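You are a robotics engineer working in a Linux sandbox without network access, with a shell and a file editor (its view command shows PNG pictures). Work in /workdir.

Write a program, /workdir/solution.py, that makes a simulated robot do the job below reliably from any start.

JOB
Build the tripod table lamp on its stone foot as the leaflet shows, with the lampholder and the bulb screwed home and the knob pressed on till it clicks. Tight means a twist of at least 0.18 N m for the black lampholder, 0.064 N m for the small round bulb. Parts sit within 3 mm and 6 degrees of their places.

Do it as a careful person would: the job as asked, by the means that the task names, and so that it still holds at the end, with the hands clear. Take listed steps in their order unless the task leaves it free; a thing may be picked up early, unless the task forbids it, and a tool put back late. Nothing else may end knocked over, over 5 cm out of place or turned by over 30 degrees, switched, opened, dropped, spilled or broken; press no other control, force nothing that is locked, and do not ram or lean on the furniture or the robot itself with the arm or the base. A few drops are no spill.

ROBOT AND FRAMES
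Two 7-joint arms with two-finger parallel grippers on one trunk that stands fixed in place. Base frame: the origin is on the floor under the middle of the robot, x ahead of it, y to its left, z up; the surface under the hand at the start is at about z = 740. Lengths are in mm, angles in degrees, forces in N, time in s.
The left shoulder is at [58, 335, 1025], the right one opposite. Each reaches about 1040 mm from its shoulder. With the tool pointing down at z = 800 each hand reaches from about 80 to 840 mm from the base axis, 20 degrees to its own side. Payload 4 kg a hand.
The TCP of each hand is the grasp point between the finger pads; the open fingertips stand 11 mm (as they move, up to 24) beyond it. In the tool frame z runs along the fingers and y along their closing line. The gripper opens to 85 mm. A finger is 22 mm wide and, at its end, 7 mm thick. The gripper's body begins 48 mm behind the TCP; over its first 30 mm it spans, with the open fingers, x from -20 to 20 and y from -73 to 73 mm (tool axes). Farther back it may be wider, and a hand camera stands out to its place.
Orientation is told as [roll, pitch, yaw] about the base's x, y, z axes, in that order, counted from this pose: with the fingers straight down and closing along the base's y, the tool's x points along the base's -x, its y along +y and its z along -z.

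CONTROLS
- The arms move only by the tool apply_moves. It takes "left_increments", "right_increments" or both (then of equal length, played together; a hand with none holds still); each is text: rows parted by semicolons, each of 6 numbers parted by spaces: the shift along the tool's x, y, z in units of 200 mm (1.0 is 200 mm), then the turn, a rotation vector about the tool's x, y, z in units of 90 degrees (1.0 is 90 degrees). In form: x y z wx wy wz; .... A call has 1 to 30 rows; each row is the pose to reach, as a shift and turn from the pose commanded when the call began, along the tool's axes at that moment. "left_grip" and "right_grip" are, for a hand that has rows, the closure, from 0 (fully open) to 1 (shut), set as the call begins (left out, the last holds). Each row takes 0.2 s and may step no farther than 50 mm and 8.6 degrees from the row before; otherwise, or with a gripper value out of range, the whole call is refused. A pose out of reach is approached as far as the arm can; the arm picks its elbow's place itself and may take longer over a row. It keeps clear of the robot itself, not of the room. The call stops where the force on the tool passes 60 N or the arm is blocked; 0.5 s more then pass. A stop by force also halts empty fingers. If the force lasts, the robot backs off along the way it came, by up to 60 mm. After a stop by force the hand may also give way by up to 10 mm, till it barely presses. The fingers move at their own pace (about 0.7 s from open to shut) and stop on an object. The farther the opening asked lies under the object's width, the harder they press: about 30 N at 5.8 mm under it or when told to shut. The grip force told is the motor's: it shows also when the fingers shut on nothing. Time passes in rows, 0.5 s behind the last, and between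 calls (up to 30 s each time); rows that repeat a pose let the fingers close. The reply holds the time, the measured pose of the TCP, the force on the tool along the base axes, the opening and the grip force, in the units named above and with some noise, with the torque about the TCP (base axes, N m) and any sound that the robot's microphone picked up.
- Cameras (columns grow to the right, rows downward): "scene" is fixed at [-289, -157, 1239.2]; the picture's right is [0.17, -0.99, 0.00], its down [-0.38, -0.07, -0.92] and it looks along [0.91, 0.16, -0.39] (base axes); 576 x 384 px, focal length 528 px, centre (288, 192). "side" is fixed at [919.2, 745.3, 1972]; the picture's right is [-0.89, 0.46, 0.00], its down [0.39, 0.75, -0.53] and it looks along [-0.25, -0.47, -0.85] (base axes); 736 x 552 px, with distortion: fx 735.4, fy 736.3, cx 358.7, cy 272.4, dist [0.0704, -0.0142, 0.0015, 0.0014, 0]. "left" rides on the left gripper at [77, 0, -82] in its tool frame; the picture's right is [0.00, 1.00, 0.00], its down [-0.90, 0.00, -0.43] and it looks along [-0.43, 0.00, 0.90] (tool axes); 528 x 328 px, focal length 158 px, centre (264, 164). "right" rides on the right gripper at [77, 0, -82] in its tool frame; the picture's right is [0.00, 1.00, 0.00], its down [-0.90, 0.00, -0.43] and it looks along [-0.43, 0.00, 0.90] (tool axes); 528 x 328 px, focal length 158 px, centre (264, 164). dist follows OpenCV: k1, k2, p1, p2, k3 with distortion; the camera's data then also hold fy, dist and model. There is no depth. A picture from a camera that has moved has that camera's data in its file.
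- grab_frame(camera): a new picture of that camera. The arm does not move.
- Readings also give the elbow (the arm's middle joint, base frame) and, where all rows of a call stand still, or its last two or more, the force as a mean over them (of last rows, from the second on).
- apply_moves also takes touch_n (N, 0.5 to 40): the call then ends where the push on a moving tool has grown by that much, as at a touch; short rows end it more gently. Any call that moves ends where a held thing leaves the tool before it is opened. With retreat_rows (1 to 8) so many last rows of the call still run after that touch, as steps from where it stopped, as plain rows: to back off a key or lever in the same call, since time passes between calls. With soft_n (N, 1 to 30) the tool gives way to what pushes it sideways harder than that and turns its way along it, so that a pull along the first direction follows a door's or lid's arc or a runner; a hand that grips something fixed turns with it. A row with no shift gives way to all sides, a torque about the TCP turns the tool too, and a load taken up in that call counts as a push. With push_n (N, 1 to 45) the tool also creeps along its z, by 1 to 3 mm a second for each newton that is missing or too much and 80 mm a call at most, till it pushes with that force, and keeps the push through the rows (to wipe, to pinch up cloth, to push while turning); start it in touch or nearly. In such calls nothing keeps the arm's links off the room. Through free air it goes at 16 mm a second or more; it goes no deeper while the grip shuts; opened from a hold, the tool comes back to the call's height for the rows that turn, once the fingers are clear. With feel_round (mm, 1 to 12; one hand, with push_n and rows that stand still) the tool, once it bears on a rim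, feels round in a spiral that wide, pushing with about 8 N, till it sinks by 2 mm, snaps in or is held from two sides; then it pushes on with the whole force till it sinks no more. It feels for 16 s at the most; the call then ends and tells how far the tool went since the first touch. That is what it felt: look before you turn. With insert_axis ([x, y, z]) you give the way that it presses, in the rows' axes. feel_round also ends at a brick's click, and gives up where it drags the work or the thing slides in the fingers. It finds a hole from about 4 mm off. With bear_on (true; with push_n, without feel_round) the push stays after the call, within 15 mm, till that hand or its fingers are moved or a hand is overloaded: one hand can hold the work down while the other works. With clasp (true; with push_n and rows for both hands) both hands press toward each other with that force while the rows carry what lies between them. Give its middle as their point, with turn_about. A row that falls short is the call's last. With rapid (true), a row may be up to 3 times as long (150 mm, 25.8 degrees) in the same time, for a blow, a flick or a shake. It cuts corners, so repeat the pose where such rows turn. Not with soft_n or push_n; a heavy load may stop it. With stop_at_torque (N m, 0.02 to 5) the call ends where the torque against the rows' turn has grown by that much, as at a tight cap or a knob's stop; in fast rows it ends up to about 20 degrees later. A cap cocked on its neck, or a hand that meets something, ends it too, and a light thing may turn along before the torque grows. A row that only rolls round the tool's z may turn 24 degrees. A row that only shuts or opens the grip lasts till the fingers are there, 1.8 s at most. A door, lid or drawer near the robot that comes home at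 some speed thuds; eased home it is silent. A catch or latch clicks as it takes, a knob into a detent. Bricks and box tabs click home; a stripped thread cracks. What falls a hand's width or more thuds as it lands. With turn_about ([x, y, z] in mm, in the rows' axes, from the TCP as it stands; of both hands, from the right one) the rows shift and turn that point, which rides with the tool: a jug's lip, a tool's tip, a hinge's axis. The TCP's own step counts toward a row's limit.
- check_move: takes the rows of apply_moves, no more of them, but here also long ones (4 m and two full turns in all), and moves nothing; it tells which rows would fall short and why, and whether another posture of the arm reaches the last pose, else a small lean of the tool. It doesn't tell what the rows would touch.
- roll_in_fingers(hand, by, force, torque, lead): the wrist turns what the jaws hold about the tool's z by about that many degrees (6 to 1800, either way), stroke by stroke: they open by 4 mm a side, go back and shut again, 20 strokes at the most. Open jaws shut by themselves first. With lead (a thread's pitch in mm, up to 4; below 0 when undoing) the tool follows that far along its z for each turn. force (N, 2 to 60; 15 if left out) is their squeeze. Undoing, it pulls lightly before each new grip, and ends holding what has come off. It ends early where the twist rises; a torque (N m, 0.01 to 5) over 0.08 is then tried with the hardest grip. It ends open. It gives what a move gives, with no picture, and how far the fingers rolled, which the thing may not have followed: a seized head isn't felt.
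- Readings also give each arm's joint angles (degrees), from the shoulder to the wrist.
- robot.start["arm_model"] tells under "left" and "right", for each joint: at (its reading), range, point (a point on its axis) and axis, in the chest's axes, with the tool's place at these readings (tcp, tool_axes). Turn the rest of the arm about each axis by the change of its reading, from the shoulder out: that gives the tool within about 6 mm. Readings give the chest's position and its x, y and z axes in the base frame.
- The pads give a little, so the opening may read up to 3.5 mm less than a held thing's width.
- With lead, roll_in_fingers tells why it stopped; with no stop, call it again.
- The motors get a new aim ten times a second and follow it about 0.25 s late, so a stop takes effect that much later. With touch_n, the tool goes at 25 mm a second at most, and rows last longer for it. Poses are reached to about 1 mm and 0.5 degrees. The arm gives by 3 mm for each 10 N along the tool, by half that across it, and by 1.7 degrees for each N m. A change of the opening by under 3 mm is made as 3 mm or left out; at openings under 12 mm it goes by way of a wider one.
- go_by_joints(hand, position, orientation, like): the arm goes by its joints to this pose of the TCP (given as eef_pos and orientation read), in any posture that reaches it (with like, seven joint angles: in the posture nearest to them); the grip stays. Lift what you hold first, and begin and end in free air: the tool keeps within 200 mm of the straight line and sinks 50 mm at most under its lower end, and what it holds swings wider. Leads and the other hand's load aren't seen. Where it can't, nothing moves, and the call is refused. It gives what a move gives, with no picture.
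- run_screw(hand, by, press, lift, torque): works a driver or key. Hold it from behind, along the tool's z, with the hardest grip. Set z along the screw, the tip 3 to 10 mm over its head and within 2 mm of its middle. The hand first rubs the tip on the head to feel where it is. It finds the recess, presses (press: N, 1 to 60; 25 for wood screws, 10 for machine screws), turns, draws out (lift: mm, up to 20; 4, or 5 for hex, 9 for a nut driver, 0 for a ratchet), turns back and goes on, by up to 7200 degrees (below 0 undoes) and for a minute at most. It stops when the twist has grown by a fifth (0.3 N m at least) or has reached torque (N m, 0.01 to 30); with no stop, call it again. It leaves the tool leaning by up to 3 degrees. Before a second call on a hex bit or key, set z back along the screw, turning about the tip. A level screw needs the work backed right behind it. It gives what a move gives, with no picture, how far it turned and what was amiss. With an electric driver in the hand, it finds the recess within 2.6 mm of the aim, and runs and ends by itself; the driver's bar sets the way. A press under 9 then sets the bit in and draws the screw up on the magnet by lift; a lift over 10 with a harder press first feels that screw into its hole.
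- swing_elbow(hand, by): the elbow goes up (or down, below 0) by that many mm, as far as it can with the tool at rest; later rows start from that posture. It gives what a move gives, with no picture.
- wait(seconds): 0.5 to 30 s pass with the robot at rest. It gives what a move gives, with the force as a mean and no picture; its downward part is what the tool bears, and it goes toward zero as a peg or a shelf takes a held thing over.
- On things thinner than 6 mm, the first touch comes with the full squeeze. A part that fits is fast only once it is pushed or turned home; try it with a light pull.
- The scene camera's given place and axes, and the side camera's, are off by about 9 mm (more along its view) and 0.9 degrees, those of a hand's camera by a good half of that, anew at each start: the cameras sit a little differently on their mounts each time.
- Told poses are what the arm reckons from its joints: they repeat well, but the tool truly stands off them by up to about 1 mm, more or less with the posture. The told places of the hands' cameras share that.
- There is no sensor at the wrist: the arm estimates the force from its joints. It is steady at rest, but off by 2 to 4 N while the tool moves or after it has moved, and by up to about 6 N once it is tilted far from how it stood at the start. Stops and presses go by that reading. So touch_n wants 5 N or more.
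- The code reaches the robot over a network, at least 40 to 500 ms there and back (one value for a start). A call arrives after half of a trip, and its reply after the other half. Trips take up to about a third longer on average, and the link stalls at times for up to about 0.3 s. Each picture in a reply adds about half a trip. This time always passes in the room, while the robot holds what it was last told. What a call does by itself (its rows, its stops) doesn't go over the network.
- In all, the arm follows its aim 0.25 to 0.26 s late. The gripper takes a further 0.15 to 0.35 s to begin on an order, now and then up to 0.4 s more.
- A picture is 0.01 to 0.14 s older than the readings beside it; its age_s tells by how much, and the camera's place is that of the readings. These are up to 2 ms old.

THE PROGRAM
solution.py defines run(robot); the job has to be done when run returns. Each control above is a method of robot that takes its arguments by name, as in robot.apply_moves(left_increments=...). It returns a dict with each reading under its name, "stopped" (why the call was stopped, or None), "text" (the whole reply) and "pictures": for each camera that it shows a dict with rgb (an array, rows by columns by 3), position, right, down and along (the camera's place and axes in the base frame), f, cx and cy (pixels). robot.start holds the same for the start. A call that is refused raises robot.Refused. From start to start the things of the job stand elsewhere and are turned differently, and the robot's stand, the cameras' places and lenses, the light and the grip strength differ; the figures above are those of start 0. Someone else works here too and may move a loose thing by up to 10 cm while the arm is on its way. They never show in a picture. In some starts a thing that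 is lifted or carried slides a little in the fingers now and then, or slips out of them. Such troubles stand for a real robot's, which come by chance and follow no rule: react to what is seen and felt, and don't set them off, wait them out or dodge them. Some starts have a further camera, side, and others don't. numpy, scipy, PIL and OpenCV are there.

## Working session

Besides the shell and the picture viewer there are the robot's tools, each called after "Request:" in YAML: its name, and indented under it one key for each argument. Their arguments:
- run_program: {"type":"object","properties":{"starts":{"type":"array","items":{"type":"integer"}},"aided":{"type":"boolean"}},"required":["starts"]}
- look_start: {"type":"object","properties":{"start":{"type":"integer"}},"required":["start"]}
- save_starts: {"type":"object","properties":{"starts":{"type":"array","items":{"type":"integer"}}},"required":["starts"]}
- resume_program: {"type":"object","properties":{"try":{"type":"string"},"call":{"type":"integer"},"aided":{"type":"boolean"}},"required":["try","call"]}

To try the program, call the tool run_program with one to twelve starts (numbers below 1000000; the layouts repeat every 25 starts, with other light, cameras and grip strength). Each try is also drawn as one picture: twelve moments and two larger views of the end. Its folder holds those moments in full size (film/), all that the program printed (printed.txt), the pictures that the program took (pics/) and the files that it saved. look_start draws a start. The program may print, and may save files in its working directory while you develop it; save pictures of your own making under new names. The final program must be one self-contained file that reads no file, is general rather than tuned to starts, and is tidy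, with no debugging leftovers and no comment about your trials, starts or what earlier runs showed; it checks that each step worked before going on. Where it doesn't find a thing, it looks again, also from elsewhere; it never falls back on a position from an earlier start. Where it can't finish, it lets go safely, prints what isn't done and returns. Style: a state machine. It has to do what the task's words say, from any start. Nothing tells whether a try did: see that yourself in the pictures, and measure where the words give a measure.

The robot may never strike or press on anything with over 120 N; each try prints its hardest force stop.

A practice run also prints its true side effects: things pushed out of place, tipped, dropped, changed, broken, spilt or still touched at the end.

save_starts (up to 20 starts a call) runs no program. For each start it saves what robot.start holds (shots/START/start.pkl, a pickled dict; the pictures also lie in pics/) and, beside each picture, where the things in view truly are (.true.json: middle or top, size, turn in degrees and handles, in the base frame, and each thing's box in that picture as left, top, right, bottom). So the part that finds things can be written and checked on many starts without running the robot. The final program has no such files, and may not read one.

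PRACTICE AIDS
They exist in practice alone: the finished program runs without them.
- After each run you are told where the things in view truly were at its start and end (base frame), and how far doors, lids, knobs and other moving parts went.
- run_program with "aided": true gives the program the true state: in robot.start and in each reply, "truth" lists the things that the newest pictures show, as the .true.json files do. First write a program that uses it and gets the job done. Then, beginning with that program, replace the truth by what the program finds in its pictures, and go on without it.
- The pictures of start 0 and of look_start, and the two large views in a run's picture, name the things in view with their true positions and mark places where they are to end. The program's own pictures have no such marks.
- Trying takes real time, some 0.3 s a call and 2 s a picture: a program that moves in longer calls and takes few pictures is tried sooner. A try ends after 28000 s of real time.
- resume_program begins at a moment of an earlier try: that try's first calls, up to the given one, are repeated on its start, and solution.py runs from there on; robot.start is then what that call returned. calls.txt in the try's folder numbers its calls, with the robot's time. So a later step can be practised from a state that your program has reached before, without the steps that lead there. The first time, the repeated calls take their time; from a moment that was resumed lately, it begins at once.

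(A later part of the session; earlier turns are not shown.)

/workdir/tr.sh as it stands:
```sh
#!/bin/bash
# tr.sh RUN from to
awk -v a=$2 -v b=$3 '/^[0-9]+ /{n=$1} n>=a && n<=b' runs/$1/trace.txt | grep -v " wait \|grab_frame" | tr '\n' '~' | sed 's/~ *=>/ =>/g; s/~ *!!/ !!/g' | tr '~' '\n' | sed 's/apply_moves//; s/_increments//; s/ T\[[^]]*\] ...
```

View /workdir/tmp/m.png

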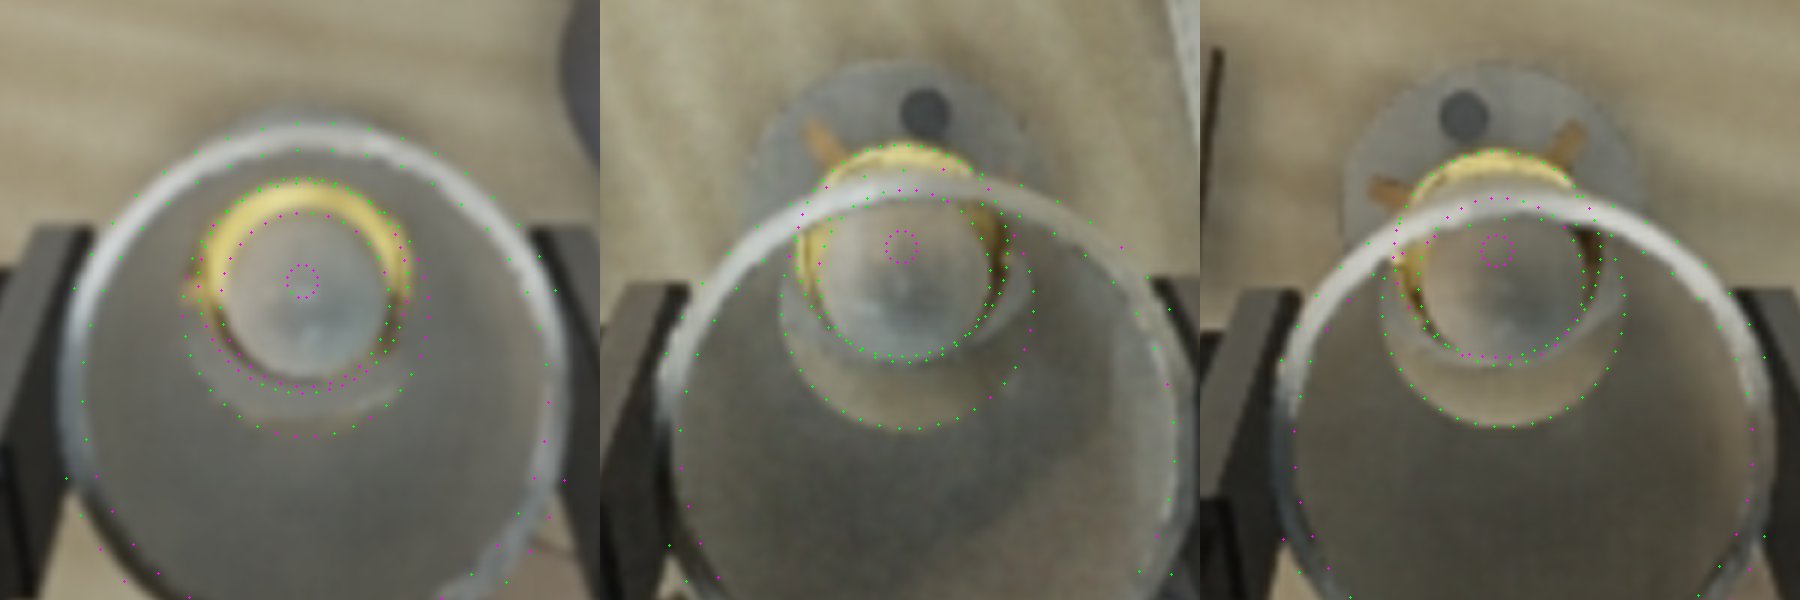

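```bash
cd /workdir; ls runs/022_start112 | grep recover; ls runs/022_start117 | grep recover; n=$(ls runs/022_start112 | grep recover | sed -n 2p | cut -d_ -f2); ./tr.sh 022_start112 $((10#$n-12)) $((10#$n+6)) 330
```

```text
ck_233_recover_leg2.pkl
ck_329_recover_leg2.pkl
ck_335_recover_leg2.pkl
ck_354_recover_leg2.pkl
ck_360_recover_leg2.pkl
ck_1006_recover_collar.pkl
ck_284_recover_collar.pkl
ck_538_recover_collar.pkl
ck_755_recover_collar.pkl
ck_973_recover_collar.pkl
317 {'left': '6 rows -> [-5.69 0. -21.29 0. 0. 0.]'} => t746.8 p[653.9, -13.4, 873.6] o[0.6, -14.7, -121.6] F[0.2, 1.1, 0.7] op9.9 J[24 64 4 33 -18 85 -79]
318 {'left': '3 rows -> [1.3 6.43 1.69 0. 0. 0.]'} => t748.4 p[660.2, -15.9, 870.9] o[0.6, -14.7, -121.6] F[-0.9, 1.6, 0.6] op9.9 J[24 66 4 30 -18 87 -80]
319 {'left': '3 rows -> [-3.03 -4.05 4.67 0. 0. 0.]'} => t750.1 p[655.6, -16.5, 867.9] o[0.7, -14.6, -121.5] F[2.1, 3.4, 1.3] op9.9 J[24 64 4 33 -18 84 -80]
320 {'left': '2 rows -> [-0.38 -0.56 4. 0. 0. 0.]'} => t751.4 p[655.4, -16.3, 865.8] o[0.8, -14.6, -121.5] F[3.9, 5.7, 2.3] op9.9 J[24 64 4 34 -18 84 -79]
321 {'touch_n': 7.0, 'left': '12 rows -> [1.6 -0.44 11.66 0. 0. 0.]'} => t754.0 p[655.2, -16.2, 865.8] o[0.9, -14.5, -121.5] F[0.8, 2.9, 1.2] op9.9 J[24 64 4 34 -18 84 -79] !! stopped in row 8 (left hand): TOUCH
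322 {'left': '2 rows -> [-1.88 0. -7.04 0. 0. 0.]'} => t755.4 p[655.6, -16.5, 873.7] o[1.0, -14.5, -121.5] F[1.0, 1.8, 1.4] op9.9 J[24 64 4 33 -18 85 -80]
323 {'left': '3 rows -> [7.21 1.61 0.86 0. 0. 0.]'} => t757.0 p[660.0, -11.0, 869.6] o[0.9, -14.6, -121.5] F[-0.2, 1.4, 1.7] op9.9 J[24 65 4 32 -18 85 -79]
324 {'left': '3 rows -> [-5.94 -4.65 4.15 0. 0. 0.]'} => t758.6 p[652.8, -14.8, 867.5] o[0.9, -14.5, -121.5] F[0.8, 0.7, 2.3] op9.9 J[24 63 4 35 -18 83 -79]
325 {'left': '2 rows -> [0.89 -0.49 3.29 0. 0. 0.]'} => t760.0 p[652.6, -14.9, 865.8] o[1.1, -14.5, -121.5] F[1.5, 2.0, 4.6] op9.9 J[24 63 4 36 -18 82 -79]
326 {'touch_n': 7.0, 'left': '12 rows -> [3.22 -0.69 11.27 0. 0. 0.]'} => t762.6 p[652.6, -14.8, 865.8] o[1.3, -14.6, -121.6] F[-0.3, 1.4, 2.2] op9.9 J[24 63 3 36 -18 82 -79] !! stopped in row 8 (left hand): TOUCH
327 {'left': '2 rows -> [-1.89 0. -7.06 0. 0. 0.]'} => t764.0 p[652.8, -15.0, 873.3] o[1.3, -14.5, -121.6] F[0.5, 0.6, 1.4] op9.9 J[24 63 3 36 -18 83 -79]
328 {'left': '4 rows -> [7.18 8.9 0.12 0. 0. 0.]'} => t765.7 p[664.2, -12.7, 871.3] o[1.2, -14.6, -121.5] F[0.4, 1.3, 1.2] op9.9 J[24 65 4 30 -18 86 -79]
329 {'left': '4 rows -> [-6.13 -5.79 5.97 0. 0. 0.]'} => t767.5 p[656.1, -16.5, 867.0] o[1.3, -14.5, -121.6] F[1.7, 0.9, 2.7] op9.9 J[24 64 3 34 -18 83 -79]
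333 go_by_joints {'hand': 'left', 'position': [655.9, -16.4, 866.6], 'orientation': [0.0, -14.603598197937238, -121.2722571653873], 'like': [24.5, 63.7, 3.4, 34.5, -17.8, 83.1, -79.1]} => t773.2 p[655.8, -16.7, 865.7] o[0.0, -14.5, -121.3] F[0.5, 0.7, 2.3] op9.9 J[25 65 7 31 -20 86 -79]
334 {'left': '11 rows -> [-68.93 0. -264.57 0. 0. 0.]'} => t775.5 p[654.2, -15.9, 971.9] o[0.2, -14.5, -121.2] F[-1.0, 1.1, 0.5] op9.9 J[24 70 7 1 -22 110 -88] !! left hand out of reach, approached as far as the arm can: row 5 (row 5: joint 4 at its end (1 is at the shoulder); short by 19.0 mm and 0.0 degrees)
335 {'left': '6 rows -> [-12.95 -106.18 3.38 0. 0. 0.]'} => t778.0 p[556.5, 27.6, 971.5] o[0.2, -14.5, -121.3] F[1.7, 1.9, 1.6] op9.9 J[27 41 7 62 -19 80 -76]
```

```bash
cd /workdir && ls && wc -l src/* && cat build.py && cat src/a_base.py src/b_shapes.py
```

```text
build.py
col.py
dev.py
dry.py
dry2.py
e1.py
e2.py
e3.py
e4.py
ed.py
f1.py
f2.py
f3.py
fit0.py
g1.py
g2.py
g3.py
g4.py
g5.py
g6.py
g7.py
g8.py
h1.py
h2.py
h3.py
h4.py
h5.py
h6.py
hooks.py
k1.py
k2.py
k3.py
k4.py
l1.py
l2.py
l3.py
lg.sh
lib0.py
mock.py
mont.py
pics
runs
shots
show.py
solution.py
src
start0
tmp
tr.sh
truth.py
x1.py
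x2.py
x3.py
x4.py
x5.py
x6.py
x7.py
  117 src/a_base.py
  337 src/b_shapes.py
  319 src/c_vision.py
  165 src/d_arm.py
  140 src/e_scene.py
  307 src/f_hands.py
  206 src/g_bench.py
  156 src/h_fitting.py
  140 src/i_job.py
 1887 total
import glob,sys,re,base64,pickle
final='final' in sys.argv
extra=[a for a in sys.argv[1:] if a.endswith('.py')]
src=''.join(open(f).read() for f in sorted(glob.glob('/workdir/src/*.py')))
if final:
    src=''.join(l for l in src.splitlines(True) if not l.rstrip().endswith('#dbg'))
else:
    src+='\n'+open('/workdir/hooks.py').read()
    ck=[a for a in sys.argv[1:] if a.endswith('.pkl')]
    src+='\nCK=%s\n'%('pickle.loads(%r)'%open(ck[0],'rb').read() if ck else None)
    if ck: print('resume at call',pickle.load(open(ck[0],'rb'))['n'])
    for e in extra: src+='\n'+open(e).read()
compile(src,'s','exec')
open('/workdir/solution.py','w').write(src)
print(len(src.splitlines()),'lines')
"""Builds the tripod table lamp with two arms and their hand cameras.

Lengths are in mm, angles in degrees, forces in N; places are in the base frame.
A tool pose is (position, azimuth, tilt) with a level closing line: the azimuth is
that of the camera's side of the hand, and a tilt above 0 leans the fingers that way.
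"""
import copy
import itertools
import re

import cv2
import numpy as np
from scipy.spatial import ConvexHull
from scipy.spatial.transform import Rotation

UP = np.array([0.0, 0.0, 1.0])
EYE = np.eye(3)
TABLE_Z = 740.0


class Trouble(Exception):
    """A step could not be done as planned."""


class Dropped(Trouble):
    """What was held has left the fingers."""


def wrap(angle):
    return (angle + 180.0) % 360.0 - 180.0


def heading(angle):
    a = np.radians(angle)
    return np.array([np.cos(a), np.sin(a), 0.0])


def bearing(vector):
    return float(np.degrees(np.arctan2(vector[1], vector[0])))


def norm(vector):
    return float(np.linalg.norm(vector))


def unit(vector):
    return vector / (np.linalg.norm(vector, axis=-1, keepdims=True) + 1e-12)


def turn(rotvec):
    return cv2.Rodrigues(np.radians(np.asarray(rotvec, float)))[0]


def turn_of(matrix):
    return Rotation.from_matrix(matrix).as_rotvec(degrees=True)


def tool_axes(azimuth, tilt):
    c, s = np.cos(np.radians(tilt)), np.sin(np.radians(tilt))
    x, z = heading(azimuth) * c + UP * s, heading(azimuth) * s - UP * c
    return np.column_stack([x, np.cross(z, x), z])


class Frame:
    """A rigid placement: origin p and axes R."""

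    def __init__(self, p=(0, 0, 0), R=EYE):
        self.p, self.R = np.array(p, float), np.array(R, float)

    def out(self, points):
        return np.asarray(points, float) @ self.R.T + self.p

    def into(self, points):
        return (np.asarray(points, float) - self.p) @ self.R

    def __mul__(self, other):
        return Frame(self.out(other.p), self.R @ other.R)

    def inverse(self):
        return Frame(-self.p @ self.R, self.R.T)

    def shifted(self, shift):
        return Frame(self.p + shift, self.R)

    @property
    def yaw(self):
        return bearing(self.R[:, 0])

    @property
    def lean(self):
        return float(np.degrees(np.arccos(np.clip(self.R[2, 2], -1, 1))))


def standing(x, y, z, yaw=0.0):
    return Frame((x, y, z), turn((0, 0, yaw)))


def spun(frame, angle):
    return frame * standing(0, 0, 0, angle)


class Pose(Frame):
    """A tool pose with a level closing line."""

    def __init__(self, p, azimuth, tilt):
        super().__init__(p, tool_axes(azimuth, tilt))
        self.azimuth, self.tilt = float(azimuth), float(tilt)

    def shifted(self, shift):
        return Pose(self.p + shift, self.azimuth, self.tilt)

    def at_height(self, z):
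        return Pose((self.p[0], self.p[1], z), self.azimuth, self.tilt)

    def toward(self, other, share):
        return Pose(self.p + (other.p - self.p) * share, self.azimuth + (other.azimuth - self.azimuth) * share,
                    self.tilt + (other.tilt - self.tilt) * share)


# ---------------------------------------------------------------- shapes

ANY = np.zeros(3)
BRIGHT = unit(np.array([1.0, 1.0, 1.0]))
DARK = -BRIGHT
YELLOW = unit(np.array([0.6, 0.2, -0.8]))


def circle(radius, z, count, centre=(0.0, 0.0)):
    a = (np.arange(count) + 0.5) * 2 * np.pi / count
    return np.column_stack([centre[0] + radius * np.cos(a), centre[1] + radius * np.sin(a), np.full(count, float(z))])


def grid(xs, ys, zs):
    return np.array(list(itertools.product(xs, ys, zs)), float)


def between(a, b, count, margin=0.12):
    a, b = np.asarray(a, float), np.asarray(b, float)
    return a + (b - a) * np.linspace(margin, 1 - margin, count)[:, None]


class Solid:
    """A convex body, for hiding and clearance tests."""

    def __init__(self, corners):
        hull = ConvexHull(corners)
        self.corners = hull.points[hull.vertices]
        self.triangles = hull.points[hull.simplices]
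        self.planes = np.unique(np.round(hull.equations, 4), axis=0)
        self.middle = self.corners.mean(axis=0)
        self.extent = np.linalg.norm(self.corners - self.middle, axis=1).max()

    def moved(self, frame):
        solid = copy.copy(self)
        solid.corners, solid.triangles, solid.middle = frame.out(self.corners), frame.out(self.triangles), frame.out(self.middle)
        normals = self.planes[:, :3] @ frame.R.T
        solid.planes = np.column_stack([normals, self.planes[:, 3] - normals @ frame.p])
        return solid

    def distance(self, points):
        return (points @ self.planes[:, :3].T + self.planes[:, 3]).max(axis=-1)

    def hides(self, points, eye, margin):
        start = points @ self.planes[:, :3].T + self.planes[:, 3] - margin
        rate = (eye - points) @ self.planes[:, :3].T
        cross = -start / np.where(np.abs(rate) < 1e-9, 1e-9, rate)
        return np.where(rate < 0, cross, 0).max(axis=1).clip(0) < np.where(rate >= 0, cross, 1).min(axis=1).clip(None, 1)

    def skin(self, spacing):
        points = []
        for a, b, c in self.triangles:
            n = int(np.ceil(max(norm(b - a), norm(c - a), norm(c - b)) / spacing))
            i, j = np.mgrid[:n + 1, :n + 1].reshape(2, -1) / n
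            points.append((a + i[:, None] * (b - a) + j[:, None] * (c - a))[i + j < 1.001])
        points = np.vstack([self.corners] + points)
        return points[np.unique(np.round(points / (spacing * 0.7)), axis=0, return_index=True)[1]]


def drum(radius, low, high, centre=(0.0, 0.0)):
    return Solid(np.vstack([circle(radius, low, 16, centre), circle(radius, high, 16, centre)]))


def slab(outline, half_width):
    """An (x, z) outline drawn out to both sides in y."""
    return Solid([(x, y, z) for x, z in outline for y in (-half_width, half_width)])


class Shape:
    """What a thing looks like: its edges, patches of colour and solids, about the middle of its underside.

    An edge is a function of the eye's place that gives points, their tangents, the way out of the
    thing, and the step in colour from outside to inside where that is known.
    """

    def __init__(self, radius, height):
        self.radius, self.height = radius, height
        self.edges, self.patches, self.solids = [], [], []
        self.cloud = np.zeros((0, 3))

    def solid(self, solid, spacing=5.0):
        self.solids.append(solid)
        self.cloud = np.vstack([self.cloud, solid.skin(spacing)])
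        return self

    def patch(self, colour, points, weight=1.0):
        """Points that have this colour, or with a weight below 0 that have not."""
        self.patches.append((colour, np.asarray(points, float), weight))
        return self

    def rim(self, radius, z, step=ANY, faces=1, hole=False, centre=(0.0, 0.0), weight=1.0):
        points = circle(radius, z, int(np.clip(radius * 1.6, 12, 56)), centre)
        radial = unit(points - (*centre, z))

        def edge(eye):
            seen = np.full(len(points), (eye[2] - z) * faces > 0)
            if not hole:
                toward = np.sum(unit(eye - points) * radial, axis=1)
                seen = seen & ((toward < 0.04) | (toward > 0.25)) if faces > 0 else toward > 0.04
            return points[seen], np.cross(UP, radial[seen]), radial[seen], step
        self.edges.append((edge, weight))
        return self

    def bore(self, radius, low, high):
        """The lower end of a bore, as far as it shows through the upper."""
        points = circle(radius, low, 40)
        radial = unit(points - UP * low)

        def edge(eye):
            through = points + (eye - points) * (high - low) / max(eye[2] - low, 1)
            seen = (np.hypot(through[:, 0], through[:, 1]) < radius - 1) & (eye[2] > high)
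            return points[seen], np.cross(UP, radial[seen]), radial[seen], ANY
        self.edges.append((edge, 1.0))
        return self

    def wall(self, radius, low, high, step=ANY, centre=(0.0, 0.0), weight=1.0):
        heights = between([0, 0, low], [0, 0, high], int(np.clip((high - low) / 4, 3, 14)))

        def edge(eye):
            to_eye = eye[:2] - centre
            steep = norm(to_eye) < max(1.5 * radius, 0.15 * abs(eye[2] - high))
            half = np.degrees(np.arccos(min(1.0, radius / (norm(to_eye) + 1e-9))))
            out = np.repeat([heading(bearing(to_eye) + s * half) for s in (-1, 1)], len(heights), axis=0)
            points = np.tile(heights, (2, 1)) + out * radius + (*centre, 0)
            seen = np.full(len(out), not steep)
            return points[seen], np.tile(UP, (seen.sum(), 1)), out[seen], step
        self.edges.append((edge, weight))
        return self

    def ball(self, radius, z, step=ANY, squash=1.0, within=(-1e3, 1e3), weight=1.0):
        scale = np.array([1, 1, squash])

        def edge(eye):
            to_eye = (eye - UP * z) / scale
            along, share = unit(to_eye), min(0.9, radius / norm(to_eye))
            a = unit(np.cross(along, (0.6, 0.8, 0.001)))
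            out = circle(1, 0, 32) @ np.array([a, np.cross(along, a), along])
            points = (out * np.sqrt(1 - share ** 2) + along * share) * radius * scale + UP * z
            seen = (points[:, 2] > within[0]) & (points[:, 2] < within[1])
            return points[seen], unit(np.cross(along, out) * scale)[seen], out[seen], step
        self.edges.append((edge, weight))
        return self

    def line(self, a, b, faces, step=ANY, count=None, outline=False, weight=1.0):
        """A straight edge between two faces, given by their normals; with outline, only as part of the outline."""
        a, b, faces = np.array(a, float), np.array(b, float), np.array(faces, float)
        points = between(a, b, count or int(np.clip(norm(b - a) / 5, 2, 12)), max(0.1, min(0.3, 3 / norm(b - a))))

        def edge(eye):
            facing = unit(eye - points.mean(axis=0)) @ faces.T
            seen = facing.max() > 0.05 and not (outline and facing.min() > 0.0)
            n = len(points) * bool(seen)
            return points[:n], np.tile(unit(b - a), (n, 1)), np.tile(unit(faces.sum(axis=0)), (n, 1)), step
        self.edges.append((edge, weight))
        return self

    def oblong(self, frame, half_x, half_y, step=ANY, count=None, weight=1.0):
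        corners = frame.out([(half_x, half_y, 0), (-half_x, half_y, 0), (-half_x, -half_y, 0), (half_x, -half_y, 0)])
        for a, b in zip(corners, np.roll(corners, -1, axis=0)):
            out = unit((a + b) / 2 - frame.p)
            self.line(a, b, [out + 0.01 * UP, 0.02 * out + 0.1 * UP], step, count, weight=weight)
        return self

    def include(self, other, frame, colours=1.0):
        """Takes in another shape that stands at this frame."""
        def moved(edge):
            def moved_edge(eye):
                points, tangents, outward, step = edge(frame.into(eye))
                return frame.out(points), tangents @ frame.R.T, outward @ frame.R.T, step
            return moved_edge
        self.edges += [(moved(edge), weight) for edge, weight in other.edges]
        self.patches += [(colour, frame.out(points), weight * colours) for colour, points, weight in other.patches if colours]
        self.solids += [solid.moved(frame) for solid in other.solids]
        return self

    def outline(self, eye):
        found = [(*edge(eye), weight) for edge, weight in self.edges]
        found = [(p, t, o, np.tile(s, (len(p), 1)), np.full(len(p), w)) for p, t, o, s, w in found]
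        return [np.concatenate(column) for column in zip(*found)]


FOOT_TOP, ROD_TOP, ROD_RADIUS = 22.0, 170.0, 4.0
SOCKET_OUT, SOCKET_DEPTH, SOCKET_ANGLES = 51.0, 14.0, (60.0, 180.0, 300.0)
SHAFT_OUT, SHAFT_TOP = 46.0, 34.0
BOARD_TOP, RACK_TOP = 18.0, 22.0
LEG_HALF = 5.0
LEG_OUTLINE = np.array([(6, 0), (6, 18), (-35, 99), (-35, 114), (-47, 114), (-47, 98), (-6, 17), (-6, 0)], float)
RING_RADIUS = 31.0
RACK_SLOTS = {"leg %d" % (i + 1): Frame((20.8, y, 7.8), turn((0, -2.87, 0))) for i, y in enumerate((-42, 0, 42))}
BOARD_SLOTS = {"bulb": Frame((60, 32, 6)), "holder": Frame((0, 32, BOARD_TOP)), "cover": Frame((-60, 32, BOARD_TOP)),
               "knob": Frame((60, -32, BOARD_TOP)), "sleeve": Frame((0, -32, BOARD_TOP)), "bead": Frame((-60, -32, BOARD_TOP))}
TRAYS = {"rack": RACK_SLOTS, "board": BOARD_SLOTS}


def foot_shape():
    s = Shape(70, ROD_TOP).rim(69.5, FOOT_TOP - 2, weight=0.25).rim(69.8, 1.8, faces=-1, weight=0.25).wall(3.66, 30, 150, YELLOW)
    s.wall(3.9, 157, 168)
    for angle in SOCKET_ANGLES:
        s.oblong(standing(*heading(angle)[:2] * SOCKET_OUT, FOOT_TOP, angle), 6.1, 5.1, DARK, 3, 2.0)
    s.patch("stone", np.vstack([circle(63, FOOT_TOP, 16), circle(32, FOOT_TOP, 8)]))
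    s.patch("stone", circle(82, 8, 16), -1)
    return s.solid(drum(70, 0, FOOT_TOP), 8).solid(drum(ROD_RADIUS, FOOT_TOP, ROD_TOP), 4)


def leg_shape():
    s = Shape(6, 114)
    corners = np.insert(LEG_OUTLINE, 1, 0, axis=1)
    sides = np.roll(corners, -1, axis=0) - corners
    normals = unit(np.cross((0, 1, 0), sides))
    for k in range(1, 6):
        a, side, normal = corners[k], sides[k], normals[k]
        for y in (np.array([0, -1.0, 0]), np.array([0, 1.0, 0])):
            s.line(a + y * LEG_HALF, a + side + y * LEG_HALF, [normal, y], outline=k != 3)
        if k in (3, 4):
            s.line(a - (0, LEG_HALF, 0), a + (0, LEG_HALF, 0), [normal, normals[k - 1]], count=4, weight=0.5)
    s.patch("oak", between((0, 0, 18), (-41, 0, 98), 8))
    s.patch("oak", np.vstack([between((0, y, 18), (-41, y, 98), 4) for y in (-21, 21)]), -0.5)
    for piece in ((0, 1, 6, 7), (1, 2, 5, 6), (2, 3, 4, 5)):
        s.solid(slab(LEG_OUTLINE[list(piece)], LEG_HALF), 4)
    return s


def tray_shape(half_x, half_y, top):
    s = Shape(np.hypot(half_x, half_y), top).oblong(standing(0, 0, top), half_x, half_y)
    for weight, out in ((1, -8), (-1, 12)):
        x, y = half_x + out, half_y + out
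        s.patch("wood", np.vstack([grid(np.linspace(-x, x, 5), (-y, y), [top]), grid((-x, x), (-y / 2, 0, y / 2), [top])]), weight)
    return s.solid(Solid(grid((-half_x, half_x), (-half_y, half_y), (0, top))), 8)


def round_shape(radius, height, colour, step=ANY):
    s = Shape(radius, height).rim(radius, height, step).rim(radius, 0.5, faces=-1).wall(radius, 0, height)
    s.patch(colour, circle(radius + 7, height / 2, 12), -0.7)
    return s.solid(drum(radius, 0, height), 4 if radius < 25 else 6)


def shade_shape():
    s = Shape(75, 95).rim(74.6, 94.2, weight=0.4).rim(RING_RADIUS, 93, BRIGHT, hole=True).rim(19.8, 93, DARK, hole=True)
    s.patch("white", circle(25.5, 93, 12), 0.5).patch("navy", circle(71, 85, 20)).patch("navy", circle(105, 45, 20), -0.5)
    s.patch("white", circle(48, 93, 12), -0.3)
    for angle in SOCKET_ANGLES:
        for side in (-1, 1):
            ends = standing(0, 0, 0, angle).out([(x, 1.5 * side, 91.5) for x in (33, 73)])
            s.line(*ends, [heading(angle + 90 * side) + UP, heading(angle + 90 * side) - 0.5 * UP], BRIGHT, weight=0.5)
    for angle in range(0, 360, 20):
        s.solid(Solid([heading(angle + a) * r + UP * z for a in (0, 20) for r in (73, 75.5) for z in (0, 95)]), 8)
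    return s.solid(drum(RING_RADIUS, 82, 93), 8)


def leaflet_shape():
    """The leaflet stands on its lower edge, along y, and leans back toward -x."""
    def face(along, up):
        return np.array([(-u * 0.5, a, u * 0.866) for a in along for u in up])
    s = Shape(230, 265)
    s.patch("white", np.vstack([face(np.linspace(-200, 200, 11), [9]), face((-200, 200), (50, 100, 150, 200, 250))]))
    s.patch("white", np.vstack([grid([14], np.linspace(-200, 200, 11), [0]), face((-226, 226), (15, 50, 100))]), -1)
    s.line((0, -210, 0), (0, 210, 0), [(1, 0, 0.5), (1, 0, -0.5)], BRIGHT)
    for y in (-1, 1):
        s.line((0, 210 * y, 0), (-152, 210 * y, 264), [(0.87, 0, 0.5), (-0.87, y, -0.5)], BRIGHT)
    return s.solid(slab([(0, 0), (-153, 265), (-193, 0)], 210), 12)


def make_shapes():
    shapes = {"foot": foot_shape(), "leg": leg_shape(), "shade": shade_shape(), "leaflet": leaflet_shape(),
              "board": tray_shape(90, 62.5, BOARD_TOP), "rack": tray_shape(42.5, 62.5, RACK_TOP)}
    shapes["collar"] = round_shape(20.2, 15.8, "brass").rim(4.6, 15.2, DARK, hole=True, weight=3).patch("brass", circle(13, 16, 12))
    shapes["collar"].patch("brass", circle(0.5, 16, 2), -0.2)
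    shapes["cup"] = round_shape(30.9, 12.1, "brass").rim(4.8, 1.8, -YELLOW, hole=True, weight=4).patch("brass", circle(26, 11, 16))
    shapes["cup"].patch("brass", circle(13, 3, 6), 0.3)
    shapes["tube"] = Shape(28, 92).rim(28, 91.7, BRIGHT).rim(25, 91.7, DARK, hole=True).wall(28, 5, 92).rim(28, 0, faces=-1)
    shapes["tube"].bore(25, 0, 92)
    shapes["tube"].patch("white", circle(26.3, 92, 20)).patch("white", circle(16, 92, 8), -0.4)
    shapes["tube"].patch("opal", circle(12, 50, 8), 0.5).patch("opal", circle(70, 45, 12), -0.5).solid(drum(28, 0, 92), 6)
    shapes["knob"] = round_shape(10.9, 14.2, "black", DARK).patch("black", circle(5, 16, 6))
    shapes["holder"] = round_shape(12.7, 34, "black").patch("black", np.vstack([circle(10, 34, 8), circle(4, 15, 4)]))
    shapes["sleeve"] = round_shape(7.2, 15.7, "brass").rim(4.5, 16, DARK, hole=True).patch("brass", circle(6, 15, 8))
    shapes["cover"] = round_shape(16.5, 32, "cream", BRIGHT).rim(13.7, 32, DARK, hole=True).patch("cream", circle(15, 32, 12))
    shapes["bead"] = Shape(13, 16).ball(12.9, 8.4, ANY, 0.75, (0, 16)).rim(4.5, 16, DARK, hole=True)
    shapes["bead"].patch("walnut", circle(9, 14, 10)).patch("walnut", circle(19, 8, 12), -0.7).solid(drum(13, 0, 16), 4)
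    shapes["bulb"] = Shape(20, 67).ball(20, 47, BRIGHT, 1.0, (36, 70)).patch("white", circle(11, 50, 10))
    shapes["bulb"].patch("white", circle(31, 47, 12), -0.7).solid(drum(7, 0, 28), 4)
    shapes["bulb"].solid(Solid(np.vstack([circle(r, z, 14) for r, z in ((8, 22), (18, 38), (20, 47), (17, 58), (7, 66))])), 4)
    shapes["shaft"] = Shape(3, 12).rim(3, SHAFT_TOP, centre=(SHAFT_OUT, 0)).wall(3, FOOT_TOP, SHAFT_TOP, centre=(SHAFT_OUT, 0))
    return shapes


SHAPES = make_shapes()


# ---------------------------------------------------------------- the hand

PAD_HALF, PAD_LENGTH, PAD_THICK = 11.0, 37.5, 7.0
CAMERA_MOUNT = Frame((77, 0, -81.5), np.array([[0, 1, 0], [-0.9026, 0, -0.4305], [-0.4305, 0, 0.9026]]).T)
HAND_BODY = [Solid(grid((-20, 20), (-40, 40), (-80, -50))), drum(42, -140, -78), drum(52, -360, -140),
             Solid(grid((48, 108), (-25, 25), (-122, -70))), Solid(grid((-60, 95), (-48, 48), (-200, -120)))]
HANDS = {}


def finger_tip(opening):
    """How far the fingertips stand beyond the TCP."""
    return 10.8 + 0.94 * (np.sqrt(57.1 ** 2 - (opening / 2 - 4.9) ** 2) - 43.0)


def finger_solids(opening):
    key = int(round(opening))
    if key not in HANDS:
        y, tip, shut = key / 2, finger_tip(key), 1 - key / 85
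        pieces = [(PAD_HALF, [(y, tip), (y + PAD_THICK, tip), (y + PAD_THICK, tip - 40), (y, tip - 40)]),
                  (8.5, [(y + 6, tip - 4), (y + 13, tip - 9), (y + 16, tip - 40), (y + 6, tip - 40)]),
                  (14.0, [(y + 1.5, tip - 38), (y + 15, tip - 36), (y + 32, tip - 46), (y + 32, tip - 58), (y + 1.5, tip - 52)]),
                  (19.5, [(y + 1.5, tip - 52), (y + 30, tip - 52), (70 - 7 * shut, -88 + 26 * shut), (40, -95), (7, -78)])]
        HANDS[key] = [Solid([(x, side * a, b) for a, b in outline for x in (-half, half)])
                      for half, outline in pieces for side in (-1, 1)]
    return HANDS[key]


def pads_shape(opening):
    """The edges of the finger pads that stand out against the table."""
    s, tip = Shape(0, 0), finger_tip(opening)
    for side in (-1, 1):
        inner = side * opening / 2
        s.line((PAD_HALF, inner, tip), (-PAD_HALF, inner, tip), [(0, -side, 0), (0, 0, 1)], DARK, 6)
        s.line((-PAD_HALF, inner, tip), (-PAD_HALF, inner, tip - PAD_LENGTH), [(0, -side, 0), (-1, 0, 0)], DARK, 8)
    return s


def hand_solids(opening):
    return finger_solids(opening) + HAND_BODY


def hand_skin(opening):
    key = ("skin", int(round(opening / 5)) * 5)
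    if key not in HANDS:
        HANDS[key] = np.vstack([s.skin(8) for s in finger_solids(key[1])] + [s.skin(18) for s in HAND_BODY])
    return HANDS[key]
```

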